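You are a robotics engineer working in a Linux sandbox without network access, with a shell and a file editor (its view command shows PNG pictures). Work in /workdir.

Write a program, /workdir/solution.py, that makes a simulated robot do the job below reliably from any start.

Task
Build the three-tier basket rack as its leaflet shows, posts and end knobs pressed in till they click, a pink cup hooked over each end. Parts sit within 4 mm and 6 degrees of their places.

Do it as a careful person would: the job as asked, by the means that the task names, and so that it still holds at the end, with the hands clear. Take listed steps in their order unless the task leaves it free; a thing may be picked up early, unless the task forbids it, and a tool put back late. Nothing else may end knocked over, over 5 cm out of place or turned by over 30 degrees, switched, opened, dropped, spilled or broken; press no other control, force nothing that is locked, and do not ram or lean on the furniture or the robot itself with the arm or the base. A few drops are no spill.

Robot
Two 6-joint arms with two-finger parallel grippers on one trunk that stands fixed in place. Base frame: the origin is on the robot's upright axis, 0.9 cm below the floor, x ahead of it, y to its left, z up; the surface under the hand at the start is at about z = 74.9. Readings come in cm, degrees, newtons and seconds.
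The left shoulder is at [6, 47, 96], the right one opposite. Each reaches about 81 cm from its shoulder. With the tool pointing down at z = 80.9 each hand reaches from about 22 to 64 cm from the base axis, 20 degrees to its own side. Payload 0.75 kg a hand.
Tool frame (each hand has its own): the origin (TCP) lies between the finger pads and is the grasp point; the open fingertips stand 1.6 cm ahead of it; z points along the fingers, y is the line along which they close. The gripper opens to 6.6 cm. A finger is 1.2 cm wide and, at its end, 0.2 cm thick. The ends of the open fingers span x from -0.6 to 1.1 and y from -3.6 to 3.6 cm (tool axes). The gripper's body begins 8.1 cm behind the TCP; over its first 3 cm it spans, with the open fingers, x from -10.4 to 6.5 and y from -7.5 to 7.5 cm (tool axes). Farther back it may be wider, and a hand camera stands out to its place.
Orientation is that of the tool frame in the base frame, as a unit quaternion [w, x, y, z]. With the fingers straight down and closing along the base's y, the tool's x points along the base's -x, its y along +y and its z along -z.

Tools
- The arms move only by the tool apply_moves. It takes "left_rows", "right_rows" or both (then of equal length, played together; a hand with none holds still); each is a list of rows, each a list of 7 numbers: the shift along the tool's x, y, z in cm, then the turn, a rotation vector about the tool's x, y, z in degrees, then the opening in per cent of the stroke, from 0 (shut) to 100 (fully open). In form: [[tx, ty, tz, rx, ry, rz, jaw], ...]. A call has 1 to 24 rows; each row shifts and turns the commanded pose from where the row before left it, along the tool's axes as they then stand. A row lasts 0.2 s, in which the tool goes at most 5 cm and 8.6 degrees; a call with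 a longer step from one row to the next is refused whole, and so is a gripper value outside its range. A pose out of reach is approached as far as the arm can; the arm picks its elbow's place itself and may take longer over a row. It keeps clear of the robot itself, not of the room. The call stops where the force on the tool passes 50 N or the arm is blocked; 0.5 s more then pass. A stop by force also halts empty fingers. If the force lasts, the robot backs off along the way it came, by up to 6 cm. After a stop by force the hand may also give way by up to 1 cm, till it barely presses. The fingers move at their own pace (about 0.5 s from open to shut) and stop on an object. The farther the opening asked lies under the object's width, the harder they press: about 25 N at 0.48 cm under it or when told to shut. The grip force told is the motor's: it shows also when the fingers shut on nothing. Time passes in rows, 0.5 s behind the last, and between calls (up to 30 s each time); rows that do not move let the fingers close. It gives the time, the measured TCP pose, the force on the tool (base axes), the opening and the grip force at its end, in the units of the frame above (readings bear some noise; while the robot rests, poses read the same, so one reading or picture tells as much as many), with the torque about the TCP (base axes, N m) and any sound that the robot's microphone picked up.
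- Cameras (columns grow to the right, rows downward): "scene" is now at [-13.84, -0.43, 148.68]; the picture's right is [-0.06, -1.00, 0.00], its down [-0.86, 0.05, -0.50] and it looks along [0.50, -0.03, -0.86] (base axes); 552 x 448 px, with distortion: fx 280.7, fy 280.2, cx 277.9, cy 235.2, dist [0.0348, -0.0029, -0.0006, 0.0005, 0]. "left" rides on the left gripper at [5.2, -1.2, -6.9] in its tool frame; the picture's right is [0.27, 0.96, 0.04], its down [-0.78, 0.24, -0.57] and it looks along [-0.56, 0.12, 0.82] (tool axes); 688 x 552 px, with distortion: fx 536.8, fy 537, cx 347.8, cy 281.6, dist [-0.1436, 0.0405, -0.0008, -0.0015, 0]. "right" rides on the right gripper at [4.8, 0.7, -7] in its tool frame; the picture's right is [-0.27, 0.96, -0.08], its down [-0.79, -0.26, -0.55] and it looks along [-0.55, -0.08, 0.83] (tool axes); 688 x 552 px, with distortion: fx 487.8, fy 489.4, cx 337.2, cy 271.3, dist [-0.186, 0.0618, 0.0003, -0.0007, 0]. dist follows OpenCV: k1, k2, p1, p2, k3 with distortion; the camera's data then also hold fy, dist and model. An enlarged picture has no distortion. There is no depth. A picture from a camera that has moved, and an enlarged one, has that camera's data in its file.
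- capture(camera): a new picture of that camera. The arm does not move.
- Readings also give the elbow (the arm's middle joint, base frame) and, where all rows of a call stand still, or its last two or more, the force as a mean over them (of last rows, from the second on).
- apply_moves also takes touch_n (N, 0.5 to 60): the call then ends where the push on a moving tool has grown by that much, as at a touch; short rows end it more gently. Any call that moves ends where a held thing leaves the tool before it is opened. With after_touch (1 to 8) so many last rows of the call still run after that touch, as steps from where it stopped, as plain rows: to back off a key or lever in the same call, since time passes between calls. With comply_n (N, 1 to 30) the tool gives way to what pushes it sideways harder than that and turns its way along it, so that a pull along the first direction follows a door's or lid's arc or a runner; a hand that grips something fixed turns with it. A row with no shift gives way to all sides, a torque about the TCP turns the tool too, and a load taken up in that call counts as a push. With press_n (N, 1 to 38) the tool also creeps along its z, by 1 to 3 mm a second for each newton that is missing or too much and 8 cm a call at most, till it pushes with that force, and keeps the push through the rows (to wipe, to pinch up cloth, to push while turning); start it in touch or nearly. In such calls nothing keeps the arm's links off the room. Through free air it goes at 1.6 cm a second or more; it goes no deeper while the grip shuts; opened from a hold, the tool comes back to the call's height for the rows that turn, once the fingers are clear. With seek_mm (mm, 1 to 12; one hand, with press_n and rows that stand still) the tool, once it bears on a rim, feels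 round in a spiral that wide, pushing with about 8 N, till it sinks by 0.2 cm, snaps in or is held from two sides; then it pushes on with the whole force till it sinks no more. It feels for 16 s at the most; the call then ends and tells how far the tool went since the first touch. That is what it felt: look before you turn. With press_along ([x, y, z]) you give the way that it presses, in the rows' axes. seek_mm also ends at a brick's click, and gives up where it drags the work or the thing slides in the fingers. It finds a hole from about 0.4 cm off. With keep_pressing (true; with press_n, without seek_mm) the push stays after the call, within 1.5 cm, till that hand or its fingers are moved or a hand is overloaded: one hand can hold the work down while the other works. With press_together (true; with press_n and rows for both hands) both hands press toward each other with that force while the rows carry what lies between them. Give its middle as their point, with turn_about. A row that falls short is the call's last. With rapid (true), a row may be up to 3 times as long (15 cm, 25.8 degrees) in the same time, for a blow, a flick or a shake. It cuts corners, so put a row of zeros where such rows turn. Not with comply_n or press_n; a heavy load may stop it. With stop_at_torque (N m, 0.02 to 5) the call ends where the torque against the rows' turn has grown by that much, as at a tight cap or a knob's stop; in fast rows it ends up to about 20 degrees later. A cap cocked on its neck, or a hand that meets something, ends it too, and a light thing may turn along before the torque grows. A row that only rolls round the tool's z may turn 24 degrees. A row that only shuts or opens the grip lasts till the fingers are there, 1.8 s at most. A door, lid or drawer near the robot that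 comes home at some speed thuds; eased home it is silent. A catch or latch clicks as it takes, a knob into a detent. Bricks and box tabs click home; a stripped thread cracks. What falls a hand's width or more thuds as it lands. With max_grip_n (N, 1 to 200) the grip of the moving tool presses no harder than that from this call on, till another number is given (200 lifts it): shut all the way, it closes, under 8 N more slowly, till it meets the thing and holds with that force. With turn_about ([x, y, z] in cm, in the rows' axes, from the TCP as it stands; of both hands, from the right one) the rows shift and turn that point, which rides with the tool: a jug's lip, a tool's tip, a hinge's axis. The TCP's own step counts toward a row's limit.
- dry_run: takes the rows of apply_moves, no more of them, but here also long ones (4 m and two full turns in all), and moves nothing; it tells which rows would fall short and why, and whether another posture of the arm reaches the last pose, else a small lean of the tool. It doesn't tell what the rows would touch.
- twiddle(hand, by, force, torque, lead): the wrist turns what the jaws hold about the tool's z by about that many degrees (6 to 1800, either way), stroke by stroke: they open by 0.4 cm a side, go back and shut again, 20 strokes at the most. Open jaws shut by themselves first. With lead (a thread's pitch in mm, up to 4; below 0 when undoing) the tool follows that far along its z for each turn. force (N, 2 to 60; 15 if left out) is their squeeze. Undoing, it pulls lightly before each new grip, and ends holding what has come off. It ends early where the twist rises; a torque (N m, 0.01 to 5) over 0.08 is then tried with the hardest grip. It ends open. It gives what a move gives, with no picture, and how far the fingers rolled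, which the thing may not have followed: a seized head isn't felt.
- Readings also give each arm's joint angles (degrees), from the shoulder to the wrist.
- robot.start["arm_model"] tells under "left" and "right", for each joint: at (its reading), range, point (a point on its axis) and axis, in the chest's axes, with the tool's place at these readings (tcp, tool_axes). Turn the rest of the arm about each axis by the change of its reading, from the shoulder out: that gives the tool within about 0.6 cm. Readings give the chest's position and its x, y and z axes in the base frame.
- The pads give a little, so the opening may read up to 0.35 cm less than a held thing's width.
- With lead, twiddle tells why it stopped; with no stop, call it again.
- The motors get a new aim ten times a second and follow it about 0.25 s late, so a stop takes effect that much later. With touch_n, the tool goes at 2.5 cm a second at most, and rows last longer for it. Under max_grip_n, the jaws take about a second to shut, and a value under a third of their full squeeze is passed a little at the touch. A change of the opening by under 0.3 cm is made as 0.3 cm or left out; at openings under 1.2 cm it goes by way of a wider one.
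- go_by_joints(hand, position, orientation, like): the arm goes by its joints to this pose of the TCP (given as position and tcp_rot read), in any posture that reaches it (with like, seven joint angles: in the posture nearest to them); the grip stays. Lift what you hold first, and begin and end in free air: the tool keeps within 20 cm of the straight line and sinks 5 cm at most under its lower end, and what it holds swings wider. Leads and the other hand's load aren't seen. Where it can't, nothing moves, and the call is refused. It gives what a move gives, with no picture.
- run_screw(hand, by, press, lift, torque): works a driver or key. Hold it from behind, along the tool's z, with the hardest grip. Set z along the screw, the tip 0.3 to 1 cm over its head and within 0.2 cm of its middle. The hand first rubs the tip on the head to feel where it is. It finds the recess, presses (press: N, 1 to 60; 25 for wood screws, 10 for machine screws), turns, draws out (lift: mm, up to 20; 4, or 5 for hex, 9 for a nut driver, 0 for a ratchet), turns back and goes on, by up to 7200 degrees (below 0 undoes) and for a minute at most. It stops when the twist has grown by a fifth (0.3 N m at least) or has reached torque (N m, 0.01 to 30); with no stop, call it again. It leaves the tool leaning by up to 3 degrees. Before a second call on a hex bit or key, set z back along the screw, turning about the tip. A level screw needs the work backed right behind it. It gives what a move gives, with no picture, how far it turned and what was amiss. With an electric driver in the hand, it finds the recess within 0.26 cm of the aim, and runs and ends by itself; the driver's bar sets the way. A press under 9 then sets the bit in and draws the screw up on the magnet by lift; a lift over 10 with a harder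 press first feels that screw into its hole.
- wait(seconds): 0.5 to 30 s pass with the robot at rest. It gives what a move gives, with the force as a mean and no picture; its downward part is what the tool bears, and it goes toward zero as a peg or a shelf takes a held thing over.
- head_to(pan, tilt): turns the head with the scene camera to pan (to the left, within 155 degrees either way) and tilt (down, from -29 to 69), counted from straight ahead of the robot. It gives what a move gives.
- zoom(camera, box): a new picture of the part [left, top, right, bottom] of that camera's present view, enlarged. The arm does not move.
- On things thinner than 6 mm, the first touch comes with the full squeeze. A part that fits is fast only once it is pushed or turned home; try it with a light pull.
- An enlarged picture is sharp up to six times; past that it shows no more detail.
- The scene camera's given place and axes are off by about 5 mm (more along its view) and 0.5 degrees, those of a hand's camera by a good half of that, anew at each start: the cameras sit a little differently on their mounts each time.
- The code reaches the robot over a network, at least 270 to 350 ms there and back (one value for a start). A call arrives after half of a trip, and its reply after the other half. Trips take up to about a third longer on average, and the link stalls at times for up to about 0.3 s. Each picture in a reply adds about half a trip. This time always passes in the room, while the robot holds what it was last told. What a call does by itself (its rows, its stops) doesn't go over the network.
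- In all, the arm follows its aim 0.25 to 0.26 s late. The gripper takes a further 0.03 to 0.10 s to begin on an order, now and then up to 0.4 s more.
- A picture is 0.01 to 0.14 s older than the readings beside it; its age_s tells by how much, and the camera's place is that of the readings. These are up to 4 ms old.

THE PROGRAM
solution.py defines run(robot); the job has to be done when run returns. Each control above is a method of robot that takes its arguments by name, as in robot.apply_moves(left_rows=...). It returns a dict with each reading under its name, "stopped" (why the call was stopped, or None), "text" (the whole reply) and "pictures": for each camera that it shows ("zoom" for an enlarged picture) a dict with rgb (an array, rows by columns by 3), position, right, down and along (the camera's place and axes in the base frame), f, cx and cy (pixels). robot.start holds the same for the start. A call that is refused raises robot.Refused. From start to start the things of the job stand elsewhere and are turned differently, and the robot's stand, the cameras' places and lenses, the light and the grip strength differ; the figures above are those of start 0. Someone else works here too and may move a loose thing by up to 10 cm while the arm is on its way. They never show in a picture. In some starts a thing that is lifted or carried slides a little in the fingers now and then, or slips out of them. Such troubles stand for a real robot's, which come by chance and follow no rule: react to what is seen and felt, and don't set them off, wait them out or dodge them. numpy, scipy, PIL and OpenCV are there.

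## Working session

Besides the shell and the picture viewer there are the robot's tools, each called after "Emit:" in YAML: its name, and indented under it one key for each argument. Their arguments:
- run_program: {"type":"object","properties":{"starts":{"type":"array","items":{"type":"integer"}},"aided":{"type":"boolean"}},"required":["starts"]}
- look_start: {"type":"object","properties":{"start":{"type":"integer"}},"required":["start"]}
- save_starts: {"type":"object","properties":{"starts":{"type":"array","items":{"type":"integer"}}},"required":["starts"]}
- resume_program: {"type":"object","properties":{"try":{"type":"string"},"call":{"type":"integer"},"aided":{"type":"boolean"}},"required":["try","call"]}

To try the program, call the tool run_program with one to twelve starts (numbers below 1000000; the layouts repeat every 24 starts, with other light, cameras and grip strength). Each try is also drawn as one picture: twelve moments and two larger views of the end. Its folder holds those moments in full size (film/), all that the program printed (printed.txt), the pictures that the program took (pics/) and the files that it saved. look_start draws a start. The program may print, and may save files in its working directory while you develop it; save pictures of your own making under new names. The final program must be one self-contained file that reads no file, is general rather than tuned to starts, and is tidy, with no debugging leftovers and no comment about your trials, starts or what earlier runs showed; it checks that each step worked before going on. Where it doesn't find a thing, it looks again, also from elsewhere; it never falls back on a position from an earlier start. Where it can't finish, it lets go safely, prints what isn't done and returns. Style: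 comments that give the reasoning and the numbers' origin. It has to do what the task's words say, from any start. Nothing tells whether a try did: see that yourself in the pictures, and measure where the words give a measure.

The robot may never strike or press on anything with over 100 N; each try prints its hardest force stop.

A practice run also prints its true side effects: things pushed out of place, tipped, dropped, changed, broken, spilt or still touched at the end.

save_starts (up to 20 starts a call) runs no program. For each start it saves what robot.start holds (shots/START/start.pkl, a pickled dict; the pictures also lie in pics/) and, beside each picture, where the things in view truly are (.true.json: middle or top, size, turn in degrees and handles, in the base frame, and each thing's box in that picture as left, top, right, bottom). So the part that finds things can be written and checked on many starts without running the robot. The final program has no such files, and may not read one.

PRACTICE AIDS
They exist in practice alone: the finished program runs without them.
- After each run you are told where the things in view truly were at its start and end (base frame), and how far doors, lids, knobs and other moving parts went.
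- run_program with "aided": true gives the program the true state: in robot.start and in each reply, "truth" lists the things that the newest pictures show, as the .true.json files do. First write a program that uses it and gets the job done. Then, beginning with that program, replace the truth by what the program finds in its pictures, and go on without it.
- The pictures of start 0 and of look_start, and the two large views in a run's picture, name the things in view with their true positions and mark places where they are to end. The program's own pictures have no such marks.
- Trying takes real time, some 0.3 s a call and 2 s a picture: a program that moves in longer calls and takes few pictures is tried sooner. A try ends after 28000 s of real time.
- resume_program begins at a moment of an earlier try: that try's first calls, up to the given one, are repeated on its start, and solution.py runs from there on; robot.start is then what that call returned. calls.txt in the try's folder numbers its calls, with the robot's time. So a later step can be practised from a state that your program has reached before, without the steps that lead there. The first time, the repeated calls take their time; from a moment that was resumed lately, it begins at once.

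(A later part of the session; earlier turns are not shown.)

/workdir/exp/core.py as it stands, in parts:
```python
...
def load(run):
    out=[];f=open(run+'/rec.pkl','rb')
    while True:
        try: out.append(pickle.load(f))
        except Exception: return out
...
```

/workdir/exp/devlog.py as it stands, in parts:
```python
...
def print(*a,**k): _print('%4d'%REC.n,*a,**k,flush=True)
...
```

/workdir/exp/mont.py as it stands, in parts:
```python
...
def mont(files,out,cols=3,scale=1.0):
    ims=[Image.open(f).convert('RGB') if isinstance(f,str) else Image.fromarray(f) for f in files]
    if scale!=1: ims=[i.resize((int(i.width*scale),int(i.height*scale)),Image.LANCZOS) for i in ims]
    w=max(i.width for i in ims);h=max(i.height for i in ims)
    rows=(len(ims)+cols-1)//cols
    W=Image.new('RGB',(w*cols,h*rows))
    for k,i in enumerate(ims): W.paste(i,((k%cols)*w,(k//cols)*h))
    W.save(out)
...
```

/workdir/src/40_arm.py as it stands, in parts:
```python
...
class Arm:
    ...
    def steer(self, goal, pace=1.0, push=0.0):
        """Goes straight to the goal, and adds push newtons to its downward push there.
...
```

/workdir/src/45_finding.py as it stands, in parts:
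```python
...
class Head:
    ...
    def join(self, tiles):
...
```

```bash
cd /workdir && cat src/70_building.py
```

```text
# ----------------------------------------------------------------------------
# Building the rack, step by step as the leaflet shows it.
# ----------------------------------------------------------------------------

# After the purple basket: what is fitted, and to which basket.
LEAFLET = [("divider", "purple"), ("long post", "purple"), ("green", "purple"), ("divider", "green"),
           ("short post", "green"), ("blue", "green"), ("knob", "blue"), ("cup", "blue")]


def seats_for(kind, basket):
    s = basket.shape.scale
    if kind == "divider":
        # It stands on the floor, 3.5 below the rim, between two ribs on each long wall.
        return [Seat(pose([x * s, 0, -1.6 * s]) @ spun(90), basket, 3.5 * s) for x in Basket.SLOTS]
    if kind == "cup":
        # Outside a short wall, which lies in the middle of the hook's gap.
        return [Seat(spun(end) @ pose([-12.65 * s, 0, -0.07 * s]), basket, 1.5 * s, -0.6 * X) for end in (0, 180)]
    if kind in Basket.COLOURS:
        posts = Pegged.LENGTHS["long post" if kind == "green" else "short post"]
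        return [Seat(pose([0, 0, (posts + 4) * s]), basket, 1.4 * s)]
    return [Seat(pose(socket), basket, 1.4 * s) for socket in basket.shape.sockets]


class Builder:
    def __init__(self, robot):
        self.link = Link(robot)
        self.bench = Bench(self.link)
        self.handler = Handler(self.bench)
        self.site = None
        self.baskets = {}
        self.studied = set()
        self.undone = ["set the purple basket down"] + [f"fit {kind} to the {to} basket" for kind, to in LEAFLET]

    def build(self):
        self.bench.prepare()
        self.site = self.choose_site()
        self.persist(self.make_room)
        self.persist(self.set_base)
        self.undone.pop(0)
        self.persist(self.make_room)
        for kind, to in LEAFLET:
            seats = seats_for(kind, self.baskets[to])
            while seats:
                self.persist(self.fit, kind, seats)
            self.undone.pop(0)
        self.bench.park()

    def persist(self, step, *arguments):
        for tries_left in range(4, -1, -1):
            try:
                return step(*arguments)
            except Setback as setback:
                print(f"Setback: {setback}")
                if not tries_left:
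                    raise
                self.recover()

    def recover(self):
        bench, handler = self.bench, self.handler
        for arm in bench.arms:
            part = arm.held
            if part and handler.grips_on(arm, part.shape):
                arm.steer(handler.over(arm, arm.tool.T, 5))
                handler.bring(arm, part.origin)
                handler.insert(arm, part.origin)
                handler.let_go(arm, part)
                part.sunk = part.origin.entry > 0
            elif norm((arm.aim - arm.home)[:3, 3]) > 3:
                if part:
                    bench.things.remove(part)
                    arm.held = None
                arm.play([], max(arm.opening, arm.width + 0.8), rest=3)
                arm.steer(handler.over(arm, arm.tool.T, 7))
        bench.park()
        bench.take_stock(bench.head.survey())

    # --- the place for the rack

    def choose_site(self):
        """The rack is built on the bare strip before the mat: only there do both arms reach all of it."""
        bench, pictures, sights = self.bench, [], []
        edge = None
        for arm in bench.arms:
            bench.travel(arm, pose([25, 12 * arm.sign, 97], turn(-90 * arm.sign * Z) @ DOWN), STROKE)
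            picture = arm.picture()
            uv = picture.pixels(corners(range(23, 33), range(-20, 21), [bench.table]))
            arm.grey = np.median(picture.colours(uv[picture.shows(uv) & (uv[:, 1] < 0.3 * picture.size[1])]), axis=0)
            if edge is None:
                edge = bench.find_verge([picture], 19, 36)
        if edge is None:
            raise Setback("the table's front edge is not to be seen")
        half = 8.25 * bench.scale
        width = -put(inv(bench.mat_edge), edge[:3, 3])[0]
        site = bench.mat_edge @ pose([-half - np.clip(width / 2 - half, 0.5, 2.5), 0, 4.8 * bench.scale]) @ spun(90)
        site[:3, 3] += site[:3, 0] * (2 - site[1, 3])
        print('site', site[:3, 3], 'strip', round(width, 1), 'spare', round(width - 2 * half, 1))  # DEV
        return Seat(site)

    def rests(self, part):
        """Places where a part can be set down for a while."""
        bench, shape = self.bench, part.shape
        if isinstance(shape, Cup):
            top = self.baskets["blue"]
            return [Seat(raised(resting(shape, turn(Z * yaw)), -3.5 * shape.scale), top) for yaw in range(0, 360, 90)]
        if isinstance(shape, Basket):
            poses = [(0.0, resting(shape, self.site.T[:3, :3]))]
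            spots = [(y, 0) for y in (-34, -28, 26, 32)]
        elif isinstance(shape, Pegged):
            poses = [(0.0, resting(shape, np.eye(3)))]
            poses += [(2.0, resting(shape, turn(Z * yaw) @ turn(96 * X))) for yaw in range(0, 360, 45)]
            spots = [(side * y, x) for side in (-1, 1) for y in (25, 31, 37) for x in (-4, 2)]
        else:
            return []
        seats = []
        for spot in spots:
            at = pose([*put(self.site.T, [*spot, 0])[:2], bench.table])
            crowd = sum(t.shape.kind == shape.kind and t.T[0, 3] < 36 and t.T[1, 3] * np.sign(spot[0]) > 20
                        for t in bench.loose())
            for cost, T in poses:
                cloud = put(raised(at @ T, 2.5), shape.cloud)
                if bench.room(np.pad(cloud, ((0, 0), (0, 1))), [part]) > 1.4 and not any(
                        norm(t.middle - at[:3, 3]) < 5 for t in bench.things if t is not part):
                    seats.append(Seat(at @ T, cost=cost + 0.6 * (crowd >= 2) + abs(spot[0]) / 200))
        return sorted(seats, key=lambda seat: seat.cost)

    def make_room(self):
        """Sets aside the posts and knobs that lie on the site, or that the growing rack would shut off."""
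        bench = self.bench
        for kind in ("knob", "short post", "long post"):
            baskets = {"purple": Thing(Basket("purple", bench.scale), self.site.T)}
            future = list(baskets.values())
            for earlier, to in itertools.takewhile(lambda step: step[0] != kind, LEAFLET):
                future += [Thing(shape_of(earlier, bench.scale), seat.world) for seat in seats_for(earlier, baskets[to])]
                baskets[earlier] = future[-1]
            outline = np.vstack([put(thing.T, thing.shape.points) for thing in future])
            local = put(inv(self.site.T), outline)
            rack = Convex(put(self.site.T, corners(*zip(local.min(0) - 0.7, local.max(0) + 0.7))))
            seats = seats_for(kind, baskets[dict(LEAFLET)[kind]])
            for part in sorted(bench.loose(kind), key=lambda t: t.middle[0]):
                distance = rack.distance(part.middle)
                if distance > 16:
                    continue
                if distance > 3:
                    self.know(part)
                    plan = self.handler.plan(part, seats)
                    bench.fences.append(rack)
                    shut_off = plan.arm is None or (
                        self.handler.plan(part, []).cost > 0.9 if part.T[2, 2] > 0.9
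                        else bench.clearance(plan.arm, raised(plan.pick, 3), plan.opening) < 0.5)
                    bench.fences.pop()
                    if not shut_off:
                        continue
                self.set_aside(part)

    def know(self, part):
        if isinstance(part.shape, Pegged) and not part.sunk and part not in self.studied:
            self.handler.study(part)
            self.studied.add(part)

    def set_aside(self, part):
        self.know(part)
        rests = self.rests(part)
        plan = self.handler.plan(part, rests) if rests else NO_PLAN
        if plan.arm:
            off, lean = self.carry(part, plan)
            if off > 1 or lean > 8:
                self.studied.discard(part)
        return plan.arm is not None

    def carry(self, part, plan, press=False):
        handler, arm = self.handler, plan.arm
        handler.take(part, plan)
        handler.bring(arm, plan.seat)
        clicks = self.link.clicks
        handler.insert(arm, plan.seat)
        if press and self.link.clicks == clicks and angle(arm.tool.T[:3, 2], -Z) < 27:
            handler.press(arm)
        part.clicked = self.link.clicks > clicks
        handler.let_go(arm, part)
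        return handler.check_seated(arm, part, plan.seat)

    # --- the steps

    def choose(self, kind, seats):
        """A part of the kind and a plan for it; one that cannot get there in one go is set aside first."""
        for _ in range(3):
            parts = self.bench.loose(kind)
            if not parts:
                raise Setback(f"no {kind} is to be seen")
            # Those that lie have the least choice of seats; of the others the nearest is in no one's way.
            part = min(parts, key=lambda t: (t.T[2, 2] > 0.9, t.middle[0]))
            self.know(part)
            plan = self.handler.plan(part, seats)
            if plan.arm:
                return part, plan
            if not self.set_aside(part):
                break
        raise Setback(f"no grip brings the {kind} to its place")

    def set_base(self):
        basket, plan = self.choose("purple", [self.site])
        off, lean = self.carry(basket, plan)
        if off > 1.5 or angle(basket.T[:3, 2], Z) > 1.5:
            raise Setback("the purple basket does not stand flat on its site")
        basket.expect(pose(basket.T[:3, 3]) @ spun(heading(basket.T[:3, 0])), [1, 1, 1, 0.03, 0.03, 2])
        self.bench.park()
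        self.bench.calibrate([basket], 5)
        self.bench.table = basket.T[2, 3] - basket.shape.height
        basket.fitted = True
        self.baskets["purple"] = basket

    def fit(self, kind, seats):
        part, plan = self.choose(kind, seats)
        pegged, seat = isinstance(part.shape, Pegged), plan.seat
        off, lean = self.carry(part, plan, press=pegged)
        if not part.clicked and (off > 0.45 or lean > 6):
            raise Setback(f"the {kind} does not sit in its place")
        part.expect(nearest_like(part.shape, seat.T, inv(seat.parent.world) @ part.T))
        part.parent, part.fitted = seat.parent, True
        self.baskets[kind] = part
        seats.remove(seat)
        if pegged and not part.clicked:
            self.persist(self.press_home, part)

    def press_home(self, part):
        handler = self.handler
        plan = handler.plan(part, [])
        if not plan.arm:
            raise Setback(f"the {part.shape.kind} cannot be reached")
        print('REPRESS', plan.arm.side, round(plan.cost, 2))  # DEV
        handler.grasp(part, plan)
        part.clicked = handler.press(plan.arm)
        handler.let_go(plan.arm, part)
        if not part.clicked:
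            raise Setback(f"the {part.shape.kind} did not click")


def run(robot):
    builder = Builder(robot)
    try:
        builder.build()
        print("The rack is built.")
    except Setback as setback:
        print(f"Given up, since {setback}. Not done: {'; '.join(builder.undone)}.")
```

```bash
cd /workdir && ls runs/013_start2 && wc runs/013_start2/log.txt && cat runs/013_start2/log.txt | cut -c1-190 | head -150
```

```text
calls.txt
film
film.png
log.txt
pics
printed.txt
rec.pkl
solution.py
  298  3397 18844 runs/013_start2/log.txt
  19    ? purple 0.63 [59.14 -5.21 78.91] 2
  20 purple [60.4  -5.44 79.96] 0.94 1.053351266150687
  20    ? green 0.81 [69.54 19.25 77.04] 0
  21 green [69.58 19.22 79.02] 0.97 1.053351266150687
  21    ? blue 0.75 [ 67.2  -31.31  77.28] 1
  22 blue [ 67.25 -31.47  79.19] 0.98 1.053351266150687
  28 left cal [-0.8   0.19  0.12 -0.31 -1.95 -1.84] [0.95, 0.9] 1.0445
  30 left cal [ 0.09 -0.07  0.17  0.44  0.64  0.46] [0.93, 0.92] 1.0489
  32 left cal [ 0.01  0.   -0.01  0.03 -0.05  0.02] [0.97, 0.9] 1.0543
  35 left cal [ 0.05 -0.04 -0.   -0.01  0.06  0.01] [0.99, 0.94] 1.0529
  37 left cal [ 0.01 -0.01 -0.   -0.    0.    0.  ] [0.94] 1.0587
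  40 left cal [-0.02  0.03 -0.02 -0.01 -0.01  0.02] [0.89, 0.97] 1.0583
  42 left cal [-0.02  0.01 -0.03 -0.01 -0.    0.02] [0.96, 0.98] 1.0587
  45 right cal [ 0.6   0.59 -0.55 -1.3   2.17  1.9 ] [0.92, 1.0] 1.0587
  48 right cal [ 0.04  0.11 -0.02 -0.29 -0.17 -0.12] [0.91, 0.79, 0.9] 1.0592
  50 right cal [-0.02  0.03 -0.03 -0.   -0.02  0.02] [1.0, 1.0] 1.0599
  53 right cal [-0.02  0.01 -0.04 -0.02  0.    0.02] [0.93, 0.97] 1.059
  56 right cal [ 0.    0.01 -0.01 -0.01  0.    0.01] [0.96] 1.059
  58 right cal [ 0.    0.02 -0.   -0.01 -0.    0.01] [0.96] 1.0581
  60 right cal [ 0.01  0.03 -0.02 -0.01 -0.    0.02] [0.82, 0.94] 1.0582
  67 verge [44.74 -0.23 73.19] -2.2500974540334058 [(1.0, 150)]
  67 mat ends -34.25 36.0
  67    ? cup 0.84 [ 53.8  -37.81  76.85] 0
  67    ? cup 0.84 [ 42.14 -38.45  76.7 ] 10
  67 found cup [ 53.8  -37.81  76.85] 0
  67 found cup [ 42.14 -38.45  76.7 ] 10
  67    ? divider 0.99 [ 44.86 -23.44  76.75] 0
  67    ? divider 0.98 [ 56.3  -24.44  76.74] 1
  67    ? divider 0.6 [ 52.45 -24.12  76.74] 1
  67    ? divider 0.48 [ 76.99 -57.04  75.7 ] 0
  67    ? divider 0.83 [ 48.7  -23.78  76.74] 0
  67 found divider [ 44.86 -23.44  76.75] 0
  67 found divider [ 56.3  -24.44  76.74] 1
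  67 found divider [ 52.45 -24.12  76.74] 1
  67 found divider [ 48.7  -23.78  76.74] 0
  67    ? long post 0.98 [51.37 29.31 79.59] 0
  67    ? long post 0.98 [48.85 12.98 79.59] 0
  67    ? long post 0.97 [50.54 23.87 79.59] 0
  67    ? long post 0.75 [54.33 12.14 79.58] 0
  67    ? long post 0.77 [ 72.04 -55.1   74.26] 95
  67    ? long post 0.86 [ 69.98 -53.72  75.67] 67
  67 found long post [51.37 29.31 79.59] 0
  67 found long post [48.85 12.98 79.59] 0
  67 found long post [50.54 23.87 79.59] 0
  67 found long post [ 69.98 -53.72  75.67] 67
  67    ? short post 0.98 [49.67 18.41 78.42] 0
  67    ? short post 0.95 [55.98 23.02 78.4 ] 0
  67    ? short post 0.93 [56.8  28.45 78.42] 0
  67    ? short post 0.99 [55.09 17.57 78.42] 0
  67 found short post [49.67 18.41 78.42] 0
  67 found short post [55.98 23.02 78.4 ] 0
  67 found short post [56.8  28.45 78.42] 0
  67 found short post [55.09 17.57 78.42] 0
  67    ? knob 1.0 [48.03  3.48 76.2 ] 0
  67    ? knob 0.99 [47.82 -1.82 76.2 ] 0
  67    ? knob 0.99 [ 47.42 -12.4   76.2 ] 0
  67    ? knob 1.0 [47.64 -7.1  76.19] 0
  67 found knob [48.03  3.48 76.2 ] 0
  67 found knob [47.82 -1.82 76.2 ] 0
  67 found knob [ 47.42 -12.4   76.2 ] 0
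  67 found knob [47.64 -7.1  76.19] 0
  69 verge [18.96  0.   73.19] 177.86917444567348 [(1.0, 132)]
  72 site [33.59  2.   78.27] strip 25.8 spare 8.3
  72 TAKE knob t=150.4 right cost 0.59 open 4.6 tilt 16 [47.64 -7.1  76.19] -> [ 30.61 -22.9   74.67] [  48.   49.   69.  -14.   51. -129.]
  76    seen [-0.1  -0.    0.02] [0.11 0.24 3.09] [(1.0, 94), (1.0, 29)]
  81    at pick [-0.11 -0.18 -0.08] [-0.48 -0.53  0.1 ] [-10.2 -12.1   3. ]
  82    shut 2.44 2.64
  83    lifted [0.07 0.   1.6 ] [-0.08  0.23 -0.2 ] [ 5.2  4.9 -7.6]
  87    held [-0.05 -0.17 -0.09 -0.61  0.05 -0.7 ] [(0.98, 69), (0.97, 60)] tool [ 0.    0.03 -0.02 -0.   -0.   -0.01]
  90    aligned 2 [0.08 0.39] 0.09 [2.6 2.3 4.4]
  91      down [0.09 0.1 ] -0.17 4.7 0
  92      down [0.11 0.09] -0.61 15.3 0
  97    seated [-0.1   0.08  0.08 -0.1   0.49  0.  ] [(1.0, 94), (1.0, 80)]
  97 TAKE knob t=198.8 right cost 0.57 open 4.6 tilt 24 [47.7  -1.9  76.35] -> [ 36.61 -23.14  74.67] [ 43.  51.  66.  18.  43. 137.]
 101    seen [-0.07 -0.09 -0.01] [-0.05  0.17  1.04] [(1.0, 95), (0.98, 42)]
 105    at pick [-0.09 -0.03 -0.16] [ 0.4  -0.14  0.25] [-5.4 -4.6  5.2]
 106    shut 2.44 2.64
 107    lifted [-0.23 -0.2   1.41] [ 0.08 -0.62  0.28] [12.4 11.9 -6.8]
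 111    held [ 0.06  0.   -0.12  0.42 -0.09 -0.19] [(0.95, 68), (0.92, 69)] tool [-0.01  0.02 -0.06  0.01  0.   -0.02]
 113    aligned 1 [0.06 0.64] 0.36 [1.8 2.5 3.5]
 114      down [0.19 0.2 ] 0.03 2.1 0
 115      down [0.19 0.07] -0.27 10.3 0
 120    seated [ 0.01  0.2   0.07 -0.32 -0.18 -0.  ] [(1.0, 88), (1.0, 87)]
 120 TAKE knob t=242.1 left cost 0.57 open 4.6 tilt 24 [47.87  3.27 76.31] -> [32.58 27.06 74.67] [-51.  51.  68.  21.  44. 130.]
 126    seen [-0.12 -0.21 -0.02] [-0.11  0.1  -3.44] [(1.0, 95), (1.0, 27)]
 130    at pick [-0.09 -0.04 -0.08] [-0.1  -0.15  0.11] [-8.9 12.5  3.4]
 131    shut 2.44 2.64
 132    lifted [0.04 0.11 1.7 ] [0.22 0.01 0.35] [  6.9 -11.2  -7.2]
 137    held [-0.02 -0.13 -0.08 -0.69 -0.82 -0.68] [(1.0, 60), (0.9, 63)] tool [ 0.04  0.03 -0.05 -0.    0.01 -0.01]
 140    aligned 2 [0.13 0.46] 0.09 [-3.5  3.5  3.6]
 141      down [0.13 0.06] -0.12 1.9 0
 142      down [0.13 0.05] -0.57 11.4 0
 147    seated [-0.12  0.11  0.09 -0.14  0.16  0.  ] [(1.0, 88), (1.0, 84)]
 147 TAKE purple t=295.6 right cost 0.75 open 1.6 tilt 24 [60.82 -4.3  76.73] -> [33.59  2.   78.27] [ 36.  53.  61. -20.  48.  50.]
 152    seen [-0.02  0.02  0.01] [-0.03 -0.04 -0.03] [(0.67, 89), (0.94, 349)]
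 157    at pick [-0.16  0.   -0.23] [ 0.16  0.39 -0.02] [-8.9 -6.5  4.2]
 158    shut 0.24 0.32
 159    lifted [-0.26 -0.3   0.83] [ 0.82  0.67 -0.57] [ -1.4  -1.1 -10. ]
 163    held [ 0.   -0.05 -0.33 -0.12  1.06 -0.4 ] [(0.41, 52), (0.93, 331)] tool [-0.01  0.02  0.06  0.04  0.    0.05]
 167    aligned 3 [0.3  0.05] 0.76 [ -5.4 -13.6   2.2]
 168      down [0.45 0.17] -0.54 3.3 0
 169      down [0.56 0.17] -0.92 5.8 0
 174    seated [ 0.39 -0.11  0.01 -0.06  0.02  0.32] [(0.82, 107), (0.98, 325)]
 178 left cal [-0.01 -0.01 -0.    0.06  0.02 -0.02] [0.98] 1.0579
 180 left cal [ 0.    0.01 -0.    0.02  0.04 -0.01] [0.9] 1.0571
 182 left cal [-0.    0.    0.01  0.02  0.06 -0.05] [0.94] 1.0571
 184 left cal [ 0.    0.01  0.01  0.02 -0.    0.  ] [0.96] 1.0565
 186 left cal [-0.01  0.01  0.01  0.05  0.02 -0.01] [0.89] 1.0565
 189 right cal [ 0.04 -0.01  0.01  0.11 -0.01 -0.01] [1.0] 1.0564
 192 right cal [-0.01  0.01 -0.   -0.04 -0.   -0.01] [0.96] 1.0567
 195 right cal [ 0.02 -0.01  0.01  0.07 -0.09 -0.03] [0.99] 1.0566
 197 right cal [0.01 0.   0.01 0.   0.   0.01] [1.0] 1.0565
 200 right cal [-0.01  0.01  0.01 -0.   -0.04  0.03] [0.98] 1.0566
 208 studied [ 30.76 -22.78  75.2 ] 0 -128 [(0.91, 0), (0.91, 0), (0.69, 180), (0.68, 179), (0.63, 167), (0.63, 166)]
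 214 studied [32.48 27.01 75.16] 1 -100 [(0.95, 0), (0.94, 0), (0.69, 179), (0.69, 179), (0.68, 172), (0.63, 73)]
 220 studied [ 36.49 -23.17  75.21] 0 54 [(0.95, 0), (0.95, 0), (0.78, 178), (0.77, 178), (0.76, 175), (0.73, 174)]
 220 TAKE divider t=465.9 right cost 0.05 open 2.3 tilt 0 [ 44.86 -23.41  76.74] -> [33.53 -1.03 76.72] [ 32.  35.  93.  -0.  51. -53.]
 224    seen [0.04 0.11 0.04] [ 0.09 -0.12  0.26] [(1.0, 71), (0.96, 114)]
 228    at pick [-0.07 -0.05 -0.07] [-0.2   0.21  0.02] [-10.9  -6.8   3.9]
 229    shut 0.2 0.32
 230    lifted [-0.22 -0.06  1.83] [-0.67  0.3   0.15] [-2.5 -1.7 -8.6]
 234    rack [ 0.    0.   -0.   -0.   -0.    0.02] [(0.71, 65), (0.98, 430)]
 234    held [ 0.18 -0.13  0.06 -0.48 -0.21 -0.19] [(1.0, 38), (1.0, 78)] tool [ 0.03  0.02 -0.02 -0.04  0.02 -0.02]
 237    rack [-0.   -0.    0.   -0.   -0.    0.01] [(1.0, 43), (0.99, 356)]
 237    held [ 0.02 -0.03 -0.06 -0.   -0.15 -0.01] [(1.0, 38), (0.99, 77)] tool [-0.02 -0.02 -0.02 -0.04  0.01 -0.02]
 239    aligned 2 [0.06 4.05] 0.22 [3.9 5.  4.2]
 240      down [0.05 3.57] 0.03 1.7 0
 241      down [0.04 3.1 ] 0.05 1.3 0
 242      down [0.05 2.2 ] -0.04 0.7 0
 243      down [0.06 1.04] 0.12 -0.5 0
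 244      down [0.01 0.31] 0.02 -0.1 0
 245      down [ 0.05 -0.02] 0.0 0.1 0
 246      down [ 0.18 -0.07] -0.29 1.8 0
 247      down [ 0.25 -0.12] -0.53 8.6 0
 252    rack [ 0.14  0.12 -0.   -0.   -0.   -0.3 ] [(0.73, 59), (0.99, 354)]
 252    seated [ 0.09  0.09 -0.56  0.34 -0.09 -0.  ] [(0.99, 82), (1.0, 84)]
 252 Setback: the divider does not sit in its place
 261    gone long post [48.78 12.93 75.91] 0.12178443089004391
 261    ? long post 0.83 [55.25 31.42 75.64] 88
 261 found long post [55.25 31.42 75.64] 88
 261 TAKE divider t=527.8 right cost 0.07 open 2.3 tilt 0 [33.49 -0.8  76.16] -> [33.39 -0.88 76.72] [59. 50. 66.  0. 64. 61.]
 265    seen [-0.02  0.01  0.14] [-0.13 -0.09 -0.01] [(0.99, 102), (1.0, 74)]
 269    at pick [ 0.08  0.07 -0.04] [-0.1  -0.06 -0.  ] [-10.5 -19.2   3.6]
 270    shut 0.2 0.32
 271    lifted [-0.1  -0.14  1.6 ] [0.68 0.25 0.02] [-1.5 -2.9 -8.2]
 275    rack [ 0.12  0.01 -0.   -0.   -0.   -0.18] [(0.71, 59), (0.99, 431)]
 275    held [ 0.05  0.16 -0.1   0.74  0.01 -0.18] [(1.0, 29), (0.86, 78)] tool [ 0.15  0.06 -0.15  0.04  0.02 -0.07]
 278    rack [-0. -0. -0. -0. -0. -0.] [(0.8, 46), (0.99, 367)]
 278    held [ 0.   -0.04  0.01 -0.14  0.1  -0.03] [(1.0, 30), (0.89, 79)] tool [ 0.1   0.02 -0.02 -0.01  0.02 -0.04]
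 281    aligned 3 [0.26 3.66] 0.77 [-11.  -18.7   1. ]
```

```bash
cd /workdir && cat exp/core.py; cat mont.py; ls exp
```

```text
import glob,pickle,json,sys,time
exec(compile(''.join(open(f).read() for f in sorted(glob.glob('/workdir/src/*.py'))),'SRC','exec'))
from mont import mont
np.set_printoptions(precision=2,suppress=True,linewidth=170)
def R_of(q): return Rotation.from_quat([q[1],q[2],q[3],q[0]]).as_matrix()
def overlay(sights,crop=False,k=1):
    pic=sights[0].picture; im=np.clip(pic.rgb*1.3,0,255).astype(np.uint8); o=np.zeros(2)
    if crop:
        uv=np.vstack([s.uv for s in sights]); c=(uv.min(0)+uv.max(0))/2; w=np.ptp(uv,axis=0).max()/2+15; k=crop/(2*w); o=c-w
        im=cv2.warpAffine(im,np.c_[k*np.eye(2),-k*o],(crop,crop),flags=cv2.INTER_CUBIC)
    for s in sights:
        if not len(s.points): continue
        m=s.misses()[0]; uv=pic.pixels(put(s.thing.world,s.points))
        for p,r,w in zip((uv-o)*k,m,s.weight): cv2.circle(im,tuple(np.round(p*16).astype(int)),16,(0,255,0) if abs(r)<1.3 and w>0 else (255,0,0),-1,cv2.LINE_AA,4)
    return im
def fit_params(make,g,sights,reaches,sig=.3,fixed=()):
    """joint fit of shape params and frames. make(g,sight)->shape"""
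    keys=[k for k in g if k not in fixed]; g0=dict(g); g=dict(g)
    for reach in reaches:
        frames=[]
        for s in sights:
            s.thing.shape=make(g,s); s.snap(reach)
            frames+=[f for f in dict.fromkeys(s.thing.chain()+s.picture.chain()) if f.info is not None and f not in frames]
        n=len(keys); slots={f:slice(n+6*i,n+6*i+6) for i,f in enumerate(frames)}
        A=np.zeros((n+6*len(frames),)*2);b=np.zeros(len(A)); A[:n,:n]=np.eye(n)/sig**2; b[:n]=[(g0[k]-g[k])/sig**2 for k in keys]
        for f,sl in slots.items(): A[sl,sl]=f.info; b[sl]=f.info@gap(f.T,f.prior)
        data=[]
        for s in sights:
            if not len(s.points): continue
            miss,world,slope=s.misses(); J=np.zeros((len(miss),len(b))); W=s.thing.world; eye=put(inv(W),s.picture.world[:3,3])
            P0,T0,N0=s.thing.shape.edges(eye); i0=norm(s.points[:,None]-P0,axis=2).argmin(1)
            for i,k in enumerate(keys):
                P,T,N=make({**g,k:g[k]+.02},s).edges(eye); j=(norm(s.points[:,None]-P,axis=2)+norm(N0[i0][:,None]-N,axis=2)).argmin(1)
                d=P[j]-s.points; d-=T[j]*(d*T[j]).sum(1)[:,None]
                J[:,i]=np.clip(((d@W[:3,:3].T)*slope).sum(1)/.02,-1.5*norm(slope,axis=1),1.5*norm(slope,axis=1))
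            for sign,chain in((1,s.thing.chain()),(-1,s.picture.chain())):
                for f in chain:
                    if f in slots:
                        W=f.world; J[:,slots[f]]+=sign*np.c_[slope@W[:3,:3],np.radians(np.cross(world-W[:3,3],slope))@W[:3,:3]]
            data.append((J,miss,s.weight))
        J,miss,w0=[np.concatenate(x) for x in zip(*data)]; st=np.zeros(len(b))
        for _ in range(3):
            w=w0/(1+((miss+J@st)/(.6*reach))**2)**2; st=np.linalg.solve(A+J.T@(J*w[:,None]),b-J.T@(miss*w))
        for i,k in enumerate(keys): g[k]+=st[i]
        for f,sl in slots.items(): f.T=f.T@nudge(st[sl])
    for s in sights: s.thing.shape=make(g,s)
    print({k:round(float(v),3) for k,v in g.items()},'med',np.median(abs(miss+J@st)).round(2))
    return g
def load(run):
    out=[];f=open(run+'/rec.pkl','rb')
    while True:
        try: out.append(pickle.load(f))
        except Exception: return out
def data(r):
    p=dict(list(r['pictures'].values())[0] if 'pictures' in r else r); p['rgb']=cv2.imdecode(p['rgb'],1); return p
def full(r):
    r=dict(r)
    if r.get('pictures'): r['pictures']={k:data(p) for k,p in r['pictures'].items()}
    return r
def last(k=1): return sorted(glob.glob('/workdir/runs/*'))[-k]
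import sys
from PIL import Image
def mont(files,out,cols=3,scale=1.0):
    ims=[Image.open(f).convert('RGB') if isinstance(f,str) else Image.fromarray(f) for f in files]
    if scale!=1: ims=[i.resize((int(i.width*scale),int(i.height*scale)),Image.LANCZOS) for i in ims]
    w=max(i.width for i in ims);h=max(i.height for i in ims)
    rows=(len(ims)+cols-1)//cols
    W=Image.new('RGB',(w*cols,h*rows))
    for k,i in enumerate(ims): W.paste(i,((k%cols)*w,(k//cols)*h))
    W.save(out)
if __name__=='__main__':
    mont(sys.argv[4:],sys.argv[1],int(sys.argv[2]),float(sys.argv[3]))
cal.pkl
core.py
devlog.py
e1.py
e2.py
e3.py
e4.py
e5.py
e6.py
fit0.py
kin.py
lib0.py
mont.py
t1.py
t10.py
t11.py
t12.py
t13.py
t14.py
t15.py
t16.py
t2.py
t3.py
t4.py
t5.py
t6.py
t7.py
t8.py
t9.py
```

```bash
cd /workdir && cat runs/013_start2/log.txt | cut -c1-170 | sed -n 151,300p
```

```text
 282      down [0.13 3.25] -0.04 1.2 0
 283      down [0.39 2.62] -0.51 3.2 0
 284      down [0.13 1.48] -0.55 4.1 0
 285      down [0.36 0.27] -0.24 2.6 0
 286      down [ 0.08 -0.11] -0.09 3.4 0
 287      down [ 0.11 -0.31] -0.24 4.3 0
 288      down [ 0.37 -0.28] -0.79 8.1 0
 293    rack [ 0.2  -0.26 -0.   -0.   -0.    0.23] [(0.73, 60), (0.99, 359)]
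 293    seated [-0.12  0.1  -0.43  0.25 -0.35  0.  ] [(0.99, 96), (0.99, 102)]
 293 Setback: the divider does not sit in its place
 302 TAKE divider t=587.5 left cost 0.07 open 2.3 tilt 8 [33.54 -0.47 76.28] -> [33.9   6.46 76.72] [-62.  49.  67.   9.  60. -64.]
 306    seen [ 0.01 -0.01  0.31] [-0.31  0.1  -0.02] [(0.97, 100), (1.0, 58)]
 310    at pick [0.02 0.05 0.01] [-0.07  0.07  0.14] [-1.4  2.6  4.8]
 311    shut 0.2 0.32
 312    lifted [-0.04  0.29  1.45] [-0.78  0.07  0.02] [-0.9  0.9 -7.9]
 316    rack [ 0.34 -0.   -0.   -0.    0.    0.18] [(0.41, 51), (0.99, 357)]
 316    held [ 0.17  0.01  0.09  0.27 -0.09  0.25] [(1.0, 44), (0.98, 64)] tool [ 0.07 -0.07 -0.26 -0.06  0.01 -0.03]
 319    rack [ 0.01  0.    0.   -0.    0.    0.01] [(1.0, 42), (0.99, 354)]
 319    held [ 0.04  0.03  0.    0.26 -0.32 -0.12] [(1.0, 43), (0.98, 56)] tool [ 0.03 -0.03  0.01  0.03  0.01  0.04]
 323    aligned 4 [0.06 3.76] 0.54 [-6.8 11.6  3.2]
 324      down [0.2  3.46] -0.29 1.1 0
 325      down [0.1  2.96] -0.33 1.0 0
 326      down [0.08 1.99] -0.36 1.4 0
 327      down [0.03 0.99] -0.36 1.1 0
 328      down [0.08 0.31] -0.48 2.4 0
 329      down [0.21 0.28] -0.8 8.0 0
 334    rack [-0.03 -0.22  0.    0.    0.    0.28] [(1.0, 49), (0.99, 354)]
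 334    seated [-0.19  0.05 -0.04  3.55 -0.88 -0.13] [(0.53, 96), (0.95, 71)]
 334 TAKE divider t=635.3 right cost 0.09 open 2.3 tilt 8 [ 48.68 -23.66  76.72] -> [33.91 -0.27 76.72] [ 27.  37.  89.   8.  49. -64.]
 339    seen [0.02 0.06 0.06] [ 0.95 -0.35 -0.22] [(1.0, 71), (0.96, 114)]
 343    at pick [ 0.05 -0.06 -0.02] [-0.04 -0.03  0.33] [0.6 1.2 3.2]
 344    shut 0.2 0.32
 345    lifted [-0.4  -0.14  1.49] [-0.99  0.47 -0.09] [-2.6 -1.  -9.1]
 349    rack [ 0.   -0.01 -0.   -0.   -0.   -0.01] [(0.82, 78), (0.98, 386)]
 349    held [ 0.15 -0.09  0.01 -0.2   0.4  -0.32] [(0.92, 39), (0.87, 69)] tool [ 0.03  0.01 -0.03 -0.03  0.02 -0.06]
 352    rack [-0.01  0.01  0.   -0.   -0.   -0.  ] [(1.0, 55), (0.99, 340)]
 352    held [ 0.07 -0.01 -0.03 -0.05 -0.2   0.  ] [(1.0, 40), (0.97, 62)] tool [ 0.03  0.03  0.02 -0.01  0.01 -0.02]
 354    aligned 2 [0.01 4.14] 0.2 [2.8 4.9 5.4]
 355      down [0.03 3.62] 0.07 -1.1 0
 356      down [0.09 3.13] 0.11 -1.3 0
 357      down [0.02 2.13] 0.11 -0.5 0
 358      down [0.09 1.18] 0.05 -0.9 0
 359      down [0.08 0.32] -0.06 -0.7 0
 360      down [ 0.04 -0.06] -0.03 -0.7 0
 361      down [ 0.11 -0.08] -0.36 2.3 0
 362      down [ 0.13 -0.12] -0.66 6.2 0
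 367    rack [ 0.03  0.15 -0.   -0.   -0.   -0.15] [(0.79, 56), (0.99, 340)]
 367    seated [ 0.14 -0.07 -0.56 -3.35 -0.2   0.01] [(0.98, 58), (1.0, 33)]
 367 Setback: the divider does not sit in its place
 376 TAKE divider t=695.8 left cost 0.07 open 2.3 tilt 9 [33.89 -0.31 76.15] -> [33.75 -0.24 76.72] [-61.  47.  71.   7.  55. -63.]
 380    seen [-0.02  0.07 -0.07] [2.13 1.11 0.01] [(0.95, 59), (1.0, 28)]
 384    at pick [-0.05  0.03 -0.01] [ 0.39  0.01 -0.17] [ 0.3 -1.3  4.1]
 385    shut 0.2 0.32
 386    lifted [-0.12  0.32  1.47] [-0.85  0.54  0.25] [-0.2  0.4 -7.4]
 390    rack [ 0.31  0.02  0.   -0.    0.    0.32] [(0.81, 126), (0.99, 352)]
 390    held [ 0.14  0.08  0.5  -0.25 -0.41  0.37] [(0.84, 45), (1.0, 67)] tool [-0.04 -0.06  0.05 -0.18 -0.02 -0.06]
 393    rack [ 0.  0.  0. -0. -0.  0.] [(0.73, 40), (0.99, 336)]
 393    held [-0.08  0.04  0.15  0.07  0.33 -0.05] [(0.91, 45), (1.0, 58)] tool [ 0.05  0.03  0.02 -0.05 -0.   -0.06]
 395    aligned 2 [0.05 4.11] 0.34 [-2.2  3.2  3.9]
 396      down [0.09 3.57] 0.09 -0.3 0
 397      down [0.07 3.11] 0.13 -0.8 0
 398      down [0.07 2.15] 0.07 0.1 0
 399      down [0.18 1.23] -0.02 0.6 0
 400      down [0.05 0.22] -0.01 0.3 0
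 401      down [ 0.05 -0.02] -0.12 1.8 0
 402      down [ 0.1  -0.02] -0.48 4.6 0
 407    rack [-0.12  0.04 -0.   -0.   -0.   -0.04] [(0.71, 50), (0.99, 340)]
 407    seated [ 0.03  0.06 -0.2  -0.32  0.1   0.03] [(0.97, 95), (1.0, 75)]
 413 studied [55.22 31.38 75.66] 89 25 [(0.21, 0), (0.19, 179)]
 413 Setback: the long post is not where it was
 422    ? long post 0.68 [ 73.07 -55.45  74.45] 95
 422    ? long post 0.8 [ 72.4  -55.14  75.6 ] 75
 422 found long post [ 72.4  -55.14  75.6 ] 75
 427 studied [ 70.16 -53.53  75.81] 69 144 [(0.42, 0), (0.32, 177)]
 427 Setback: the long post is not where it was
 436    ? long post 0.79 [55.45 31.52 75.57] 90
 436 found long post [55.45 31.52 75.57] 90
 442 studied [55.43 31.48 75.5 ] 89 26 [(0.31, 0), (0.28, 178)]
 442 Setback: the long post is not where it was
 451    ? long post 0.71 [55.36 31.47 75.62] 90
 451    ? long post 0.67 [54.12 30.87 76.34] 78
 457 studied [ 72.38 -55.11  75.45] 101 -35 [(0.31, 0), (0.3, 178)]
 457 Setback: the long post is not where it was
 466    ? long post 0.68 [55.32 31.44 75.63] 89
 466    ? long post 0.78 [ 75.38 -57.78  75.49] 107
 466 TAKE long post t=852.2 left cost 0.00 open 4.1 tilt 0 [50.54 23.84 79.58] -> [41.44 13.85 78.41] [-27.  39.  77.   0.  64. -14.]
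 470    seen [-0.24  0.13  0.12] [-0.09 -0.03  1.06] [(1.0, 98), (0.99, 123)]
 474    at pick [ 0.03 -0.06 -0.01] [-0.07  0.09  0.18] [ 3.2 -1.7  5. ]
 475    shut 2.0 2.11
 476    lifted [-0.04  0.06  1.77] [-0.09  0.62 -0.12] [-1.1  0.2 -8.4]
 480    rack [ 0.01 -0.01  0.   -0.    0.    0.01] [(0.86, 64), (0.99, 462)]
 480    held [ 0.03 -0.04 -0.12  0.26 -0.06  0.18] [(0.98, 88), (0.95, 91)] tool [-0.07 -0.01  0.14 -0.02  0.01 -0.03]
 483    rack [-0.01  0.01 -0.    0.    0.    0.  ] [(0.69, 49), (0.99, 453)]
 483    held [-0.07  0.03  0.14 -0.03  0.02  0.06] [(0.99, 88), (0.95, 89)] tool [-0.06 -0.01  0.14 -0.01  0.01 -0.  ]
 485    aligned 2 [0.01 1.92] 0.11 [ 1.1 -1.6  4.4]
 486      down [0.04 1.5 ] -0.02 0.3 0
 487      down [0.01 1.03] -0.0 0.3 0
 488      down [0.09 0.21] -0.01 0.8 0
 489      down [0.08 0.11] -0.19 3.0 0
 490      down [0.13 0.08] -0.49 5.8 0
 491      press [ 0.04 -0.06  0.  ] [ 0.16 -0.2  -0.  ] -0.97 [-4.1  5.2 15.1] 0
 492      press [ 0.05 -0.07 -0.01] [ 0.16 -0.2  -0.  ] -1.53 [ 6.2 -7.5 21.9] 0
 493      press [ 0.03 -0.06 -0.01] [ 0.16 -0.2  -0.  ] -2.06 [ 1.7 -2.2 20.2] 0
 494      press [ 0.   -0.04 -0.02] [ 0.11 -0.05 -0.  ] -2.61 [ 3.9 -4.4 24.6] 0
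 495      press [-0.07  0.01 -0.15] [ 0.15  0.05 -0.01] -3.01 [ 8.6 -7.9 28.1] 1
 501    rack [-0.11 -0.07 -0.    0.   -0.   -0.16] [(0.68, 44), (0.96, 429)]
 501    seated [ 0.01  0.    0.04  0.12 -0.14 -0.  ] [(0.78, 100), (0.96, 120)]
 501 TAKE long post t=910.1 left cost 0.00 open 4.1 tilt 0 [50.99 29.36 79.87] -> [26.75 14.11 78.4 ] [-22.  35.  83.   0.  61.  -3.]
 505    seen [-0.04 -0.03  0.01] [-0.28 -0.18 -1.04] [(1.0, 99), (1.0, 122)]
 509    at pick [-0.02 -0.01  0.05] [-0.12  0.1  -0.11] [ 2.5 -0.2  5.1]
 510    shut 2.0 2.11
 511    lifted [-0.01  0.02  1.83] [-0.1   0.39  0.09] [-0.2 -0.2 -8.1]
 515    rack [-0.    0.   -0.    0.   -0.    0.01] [(0.86, 199), (1.0, 383)]
 515    held [ 0.02 -0.04 -0.12  0.07  0.09 -0.32] [(0.99, 92), (0.96, 58)] tool [-0.09 -0.01  0.09 -0.06 -0.06 -0.01]
 518    rack [-0.    0.01  0.   -0.   -0.    0.02] [(0.86, 117), (0.98, 339)]
 518    held [-0.1   0.03  0.1   0.01  0.13 -0.28] [(0.99, 92), (1.0, 45)] tool [-0.08 -0.03  0.08 -0.03 -0.05 -0.03]
 520    aligned 2 [0.04 1.91] -0.14 [ 1.4 -2.1  4.5]
 521      down [0.04 1.49] -0.02 1.4 1
 522      down [0.05 1.04] -0.02 1.2 1
 523      down [0.1  0.22] -0.04 0.7 1
 524      down [0.16 0.15] -0.32 10.6 1
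 525      press [-0.01 -0.   -0.01] [ 0.09 -0.06 -0.26] -0.86 [ 1.  -0.6 16.5] 1
 526      press [-0.04  0.02 -0.01] [-0.   -0.41 -0.37] -1.25 [ 2.2  1.  20.9] 1
 527      press [-0.09  0.03 -0.02] [ 0.   -0.41  0.14] -1.53 [-2.2  5.3 18.8] 1
 528      press [-0.08  0.04 -0.03] [-0.01  0.01 -0.26] -1.82 [-2.4  7.2 21.6] 1
 529      press [-0.08  0.05 -0.04] [ 0.12  0.2  -0.25] -2.19 [-2.7  6.1 25. ] 1
 530      press [-0.07  0.09 -0.1 ] [ 0.18  0.29 -0.25] -2.5 [-3.9  7.7 27. ] 2
 536    rack [-0.03 -0.06  0.    0.    0.   -0.16] [(0.87, 217), (0.94, 344)]
 536    seated [ 0.01  0.    0.05  0.62 -0.3  -0.  ] [(0.6, 100), (0.99, 102)]
 536 Setback: no long post is to be seen
 545    ? long post 0.69 [52.03 15.31 75.57] 94
 545    ? long post 0.76 [ 75.4  -57.72  75.49] 107
 545 Setback: no long post is to be seen
 551    ? long post 0.68 [52.03 15.3  75.57] 94
 551    ? long post 0.78 [ 75.38 -57.76  75.5 ] 107
 551 Setback: no long post is to be seen
 557    ? long post 0.7 [51.96 15.29 75.65] 94
 557    ? long post 0.75 [ 73.2  -57.51  75.68] 72
 557 Setback: no long post is to be seen
 563    ? long post 0.69 [52.02 15.3  75.57] 94
 563    ? long post 0.8 [ 75.38 -57.75  75.5 ] 107
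 563    ? long post 0.8 [ 72.81 -57.43  75.63] 71
 563 found long post [ 75.38 -57.75  75.5 ] 107
 563 found long post [ 72.81 -57.43  75.63] 71
 569 studied [ 72.77 -57.41  75.76] 72 159 [(0.43, 0), (0.4, 178)]
 569 Setback: the long post is not where it was
 569 Given up, since the long post is not where it was. Not done: fit long post to the purple basket; fit green to the purple basket; fit divider to the green basket; fit
 570 real 820 cpu 114
```

View /workdir/runs/013_start2/film.png

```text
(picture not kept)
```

```bash
cd /workdir && cat > exp/pics.py <<'EOF'
"""pics.py run 'n1,n2,...' [cols scale] -> /tmp/m.png ; pics.py run list a b"""
import sys,pickle,glob,cv2,numpy as np
from mont import mont
run=sorted(glob.glob('/workdir/runs/%s*'%sys.argv[1]))[-1]
def it():
    f=open(run+'/rec.pkl','rb');n=0
    while True:
        try: x=pickle.load(f)
        except Exception: return
        yield n,x; n+=1
if sys.argv[2]=='list':
    a,b=int(sys.argv[3]),int(sys.argv[4])
    print(' '.join('%d:%s'%(n,(kw.get('camera','s')[0].upper() if name!='zoom' else 'z%d'%(kw['box'][2]-kw['box'][0]))) for n,(name,kw,r) in it() if a<=n<=b and r.get('pictures')))
else:
    want=[int(v) for v in sys.argv[2].split(',')]; ims={}
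    for n,(name,kw,r) in it():
        if n in want and r.get('pictures'):
            im=cv2.imdecode(list(r['pictures'].values())[0]['rgb'],1); im=np.clip(im*(150/np.percentile(im,90)),0,255).astype(np.uint8)
            cv2.putText(im,str(n),(5,30),0,1,(255,255,0),2); ims[n]=im
        if n>max(want): break
    mont([ims[n] for n in want if n in ims],'/tmp/m.png',int(sys.argv[3]) if len(sys.argv)>3 else 3,float(sys.argv[4]) if len(sys.argv)>4 else .6)
EOF
python3 exp/pics.py 013 list 60 262
```

```text
60:R 62:z138 63:z138 64:z138 65:z138 66:z138 67:z138 69:L 72:R 75:R 76:z92 86:R 87:z92 96:R 97:z92 100:R 101:z92 110:R 111:z92 119:R 120:z92 125:L 126:z99 136:L 137:z92 146:L 147:z92 151:R 152:z92 162:R 163:z92 173:R 174:z92 176:z92 178:L 180:L 182:L 184:L 186:L 189:R 192:R 195:R 197:R 200:R 202:z92 205:R 208:R 209:z92 212:L 214:L 215:z92 218:R 220:R 223:R 224:z92 233:R 234:z92 236:R 237:z92 251:R 252:z92 256:z138 257:z138 258:z138 259:z138 260:z138 261:z138
```

```bash
cd /workdir && python3 exp/pics.py 013 62,125,126,137,147,152,163,174,176,178,180,256 4 0.6
```

```text
(no output)
```

View /tmp/m.png

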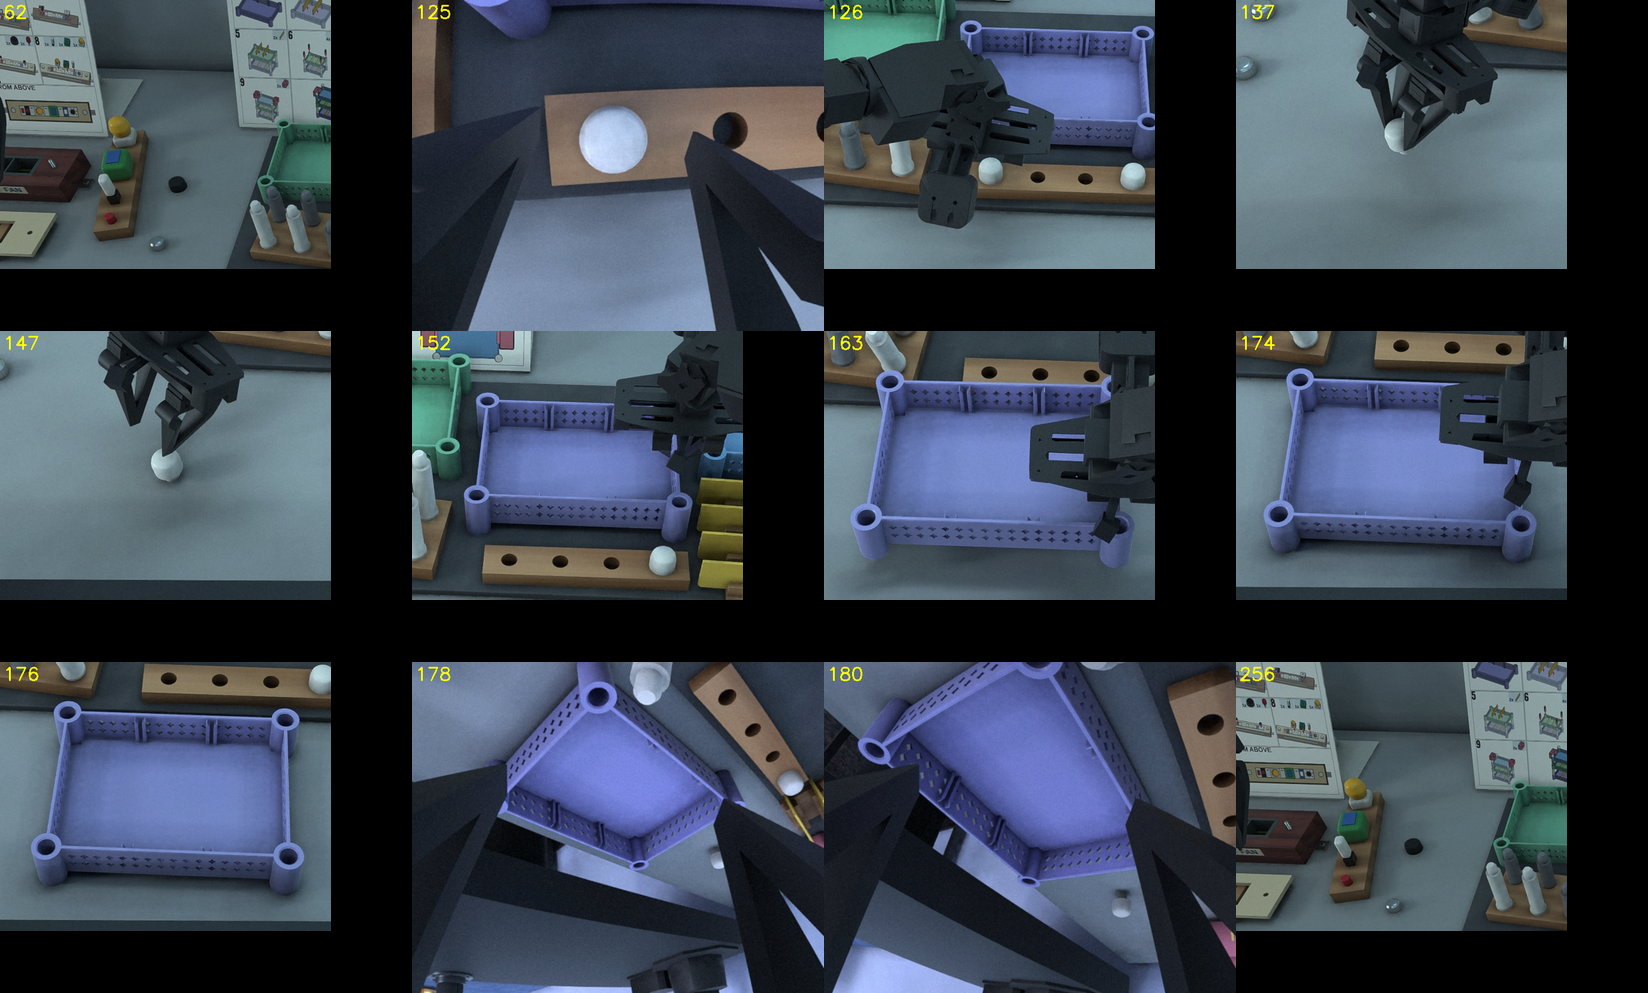

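```bash
cd /workdir
python3 exp/pics.py 013 63,65,257,259,469,470 3 0.8
```

```text
(no output)
```

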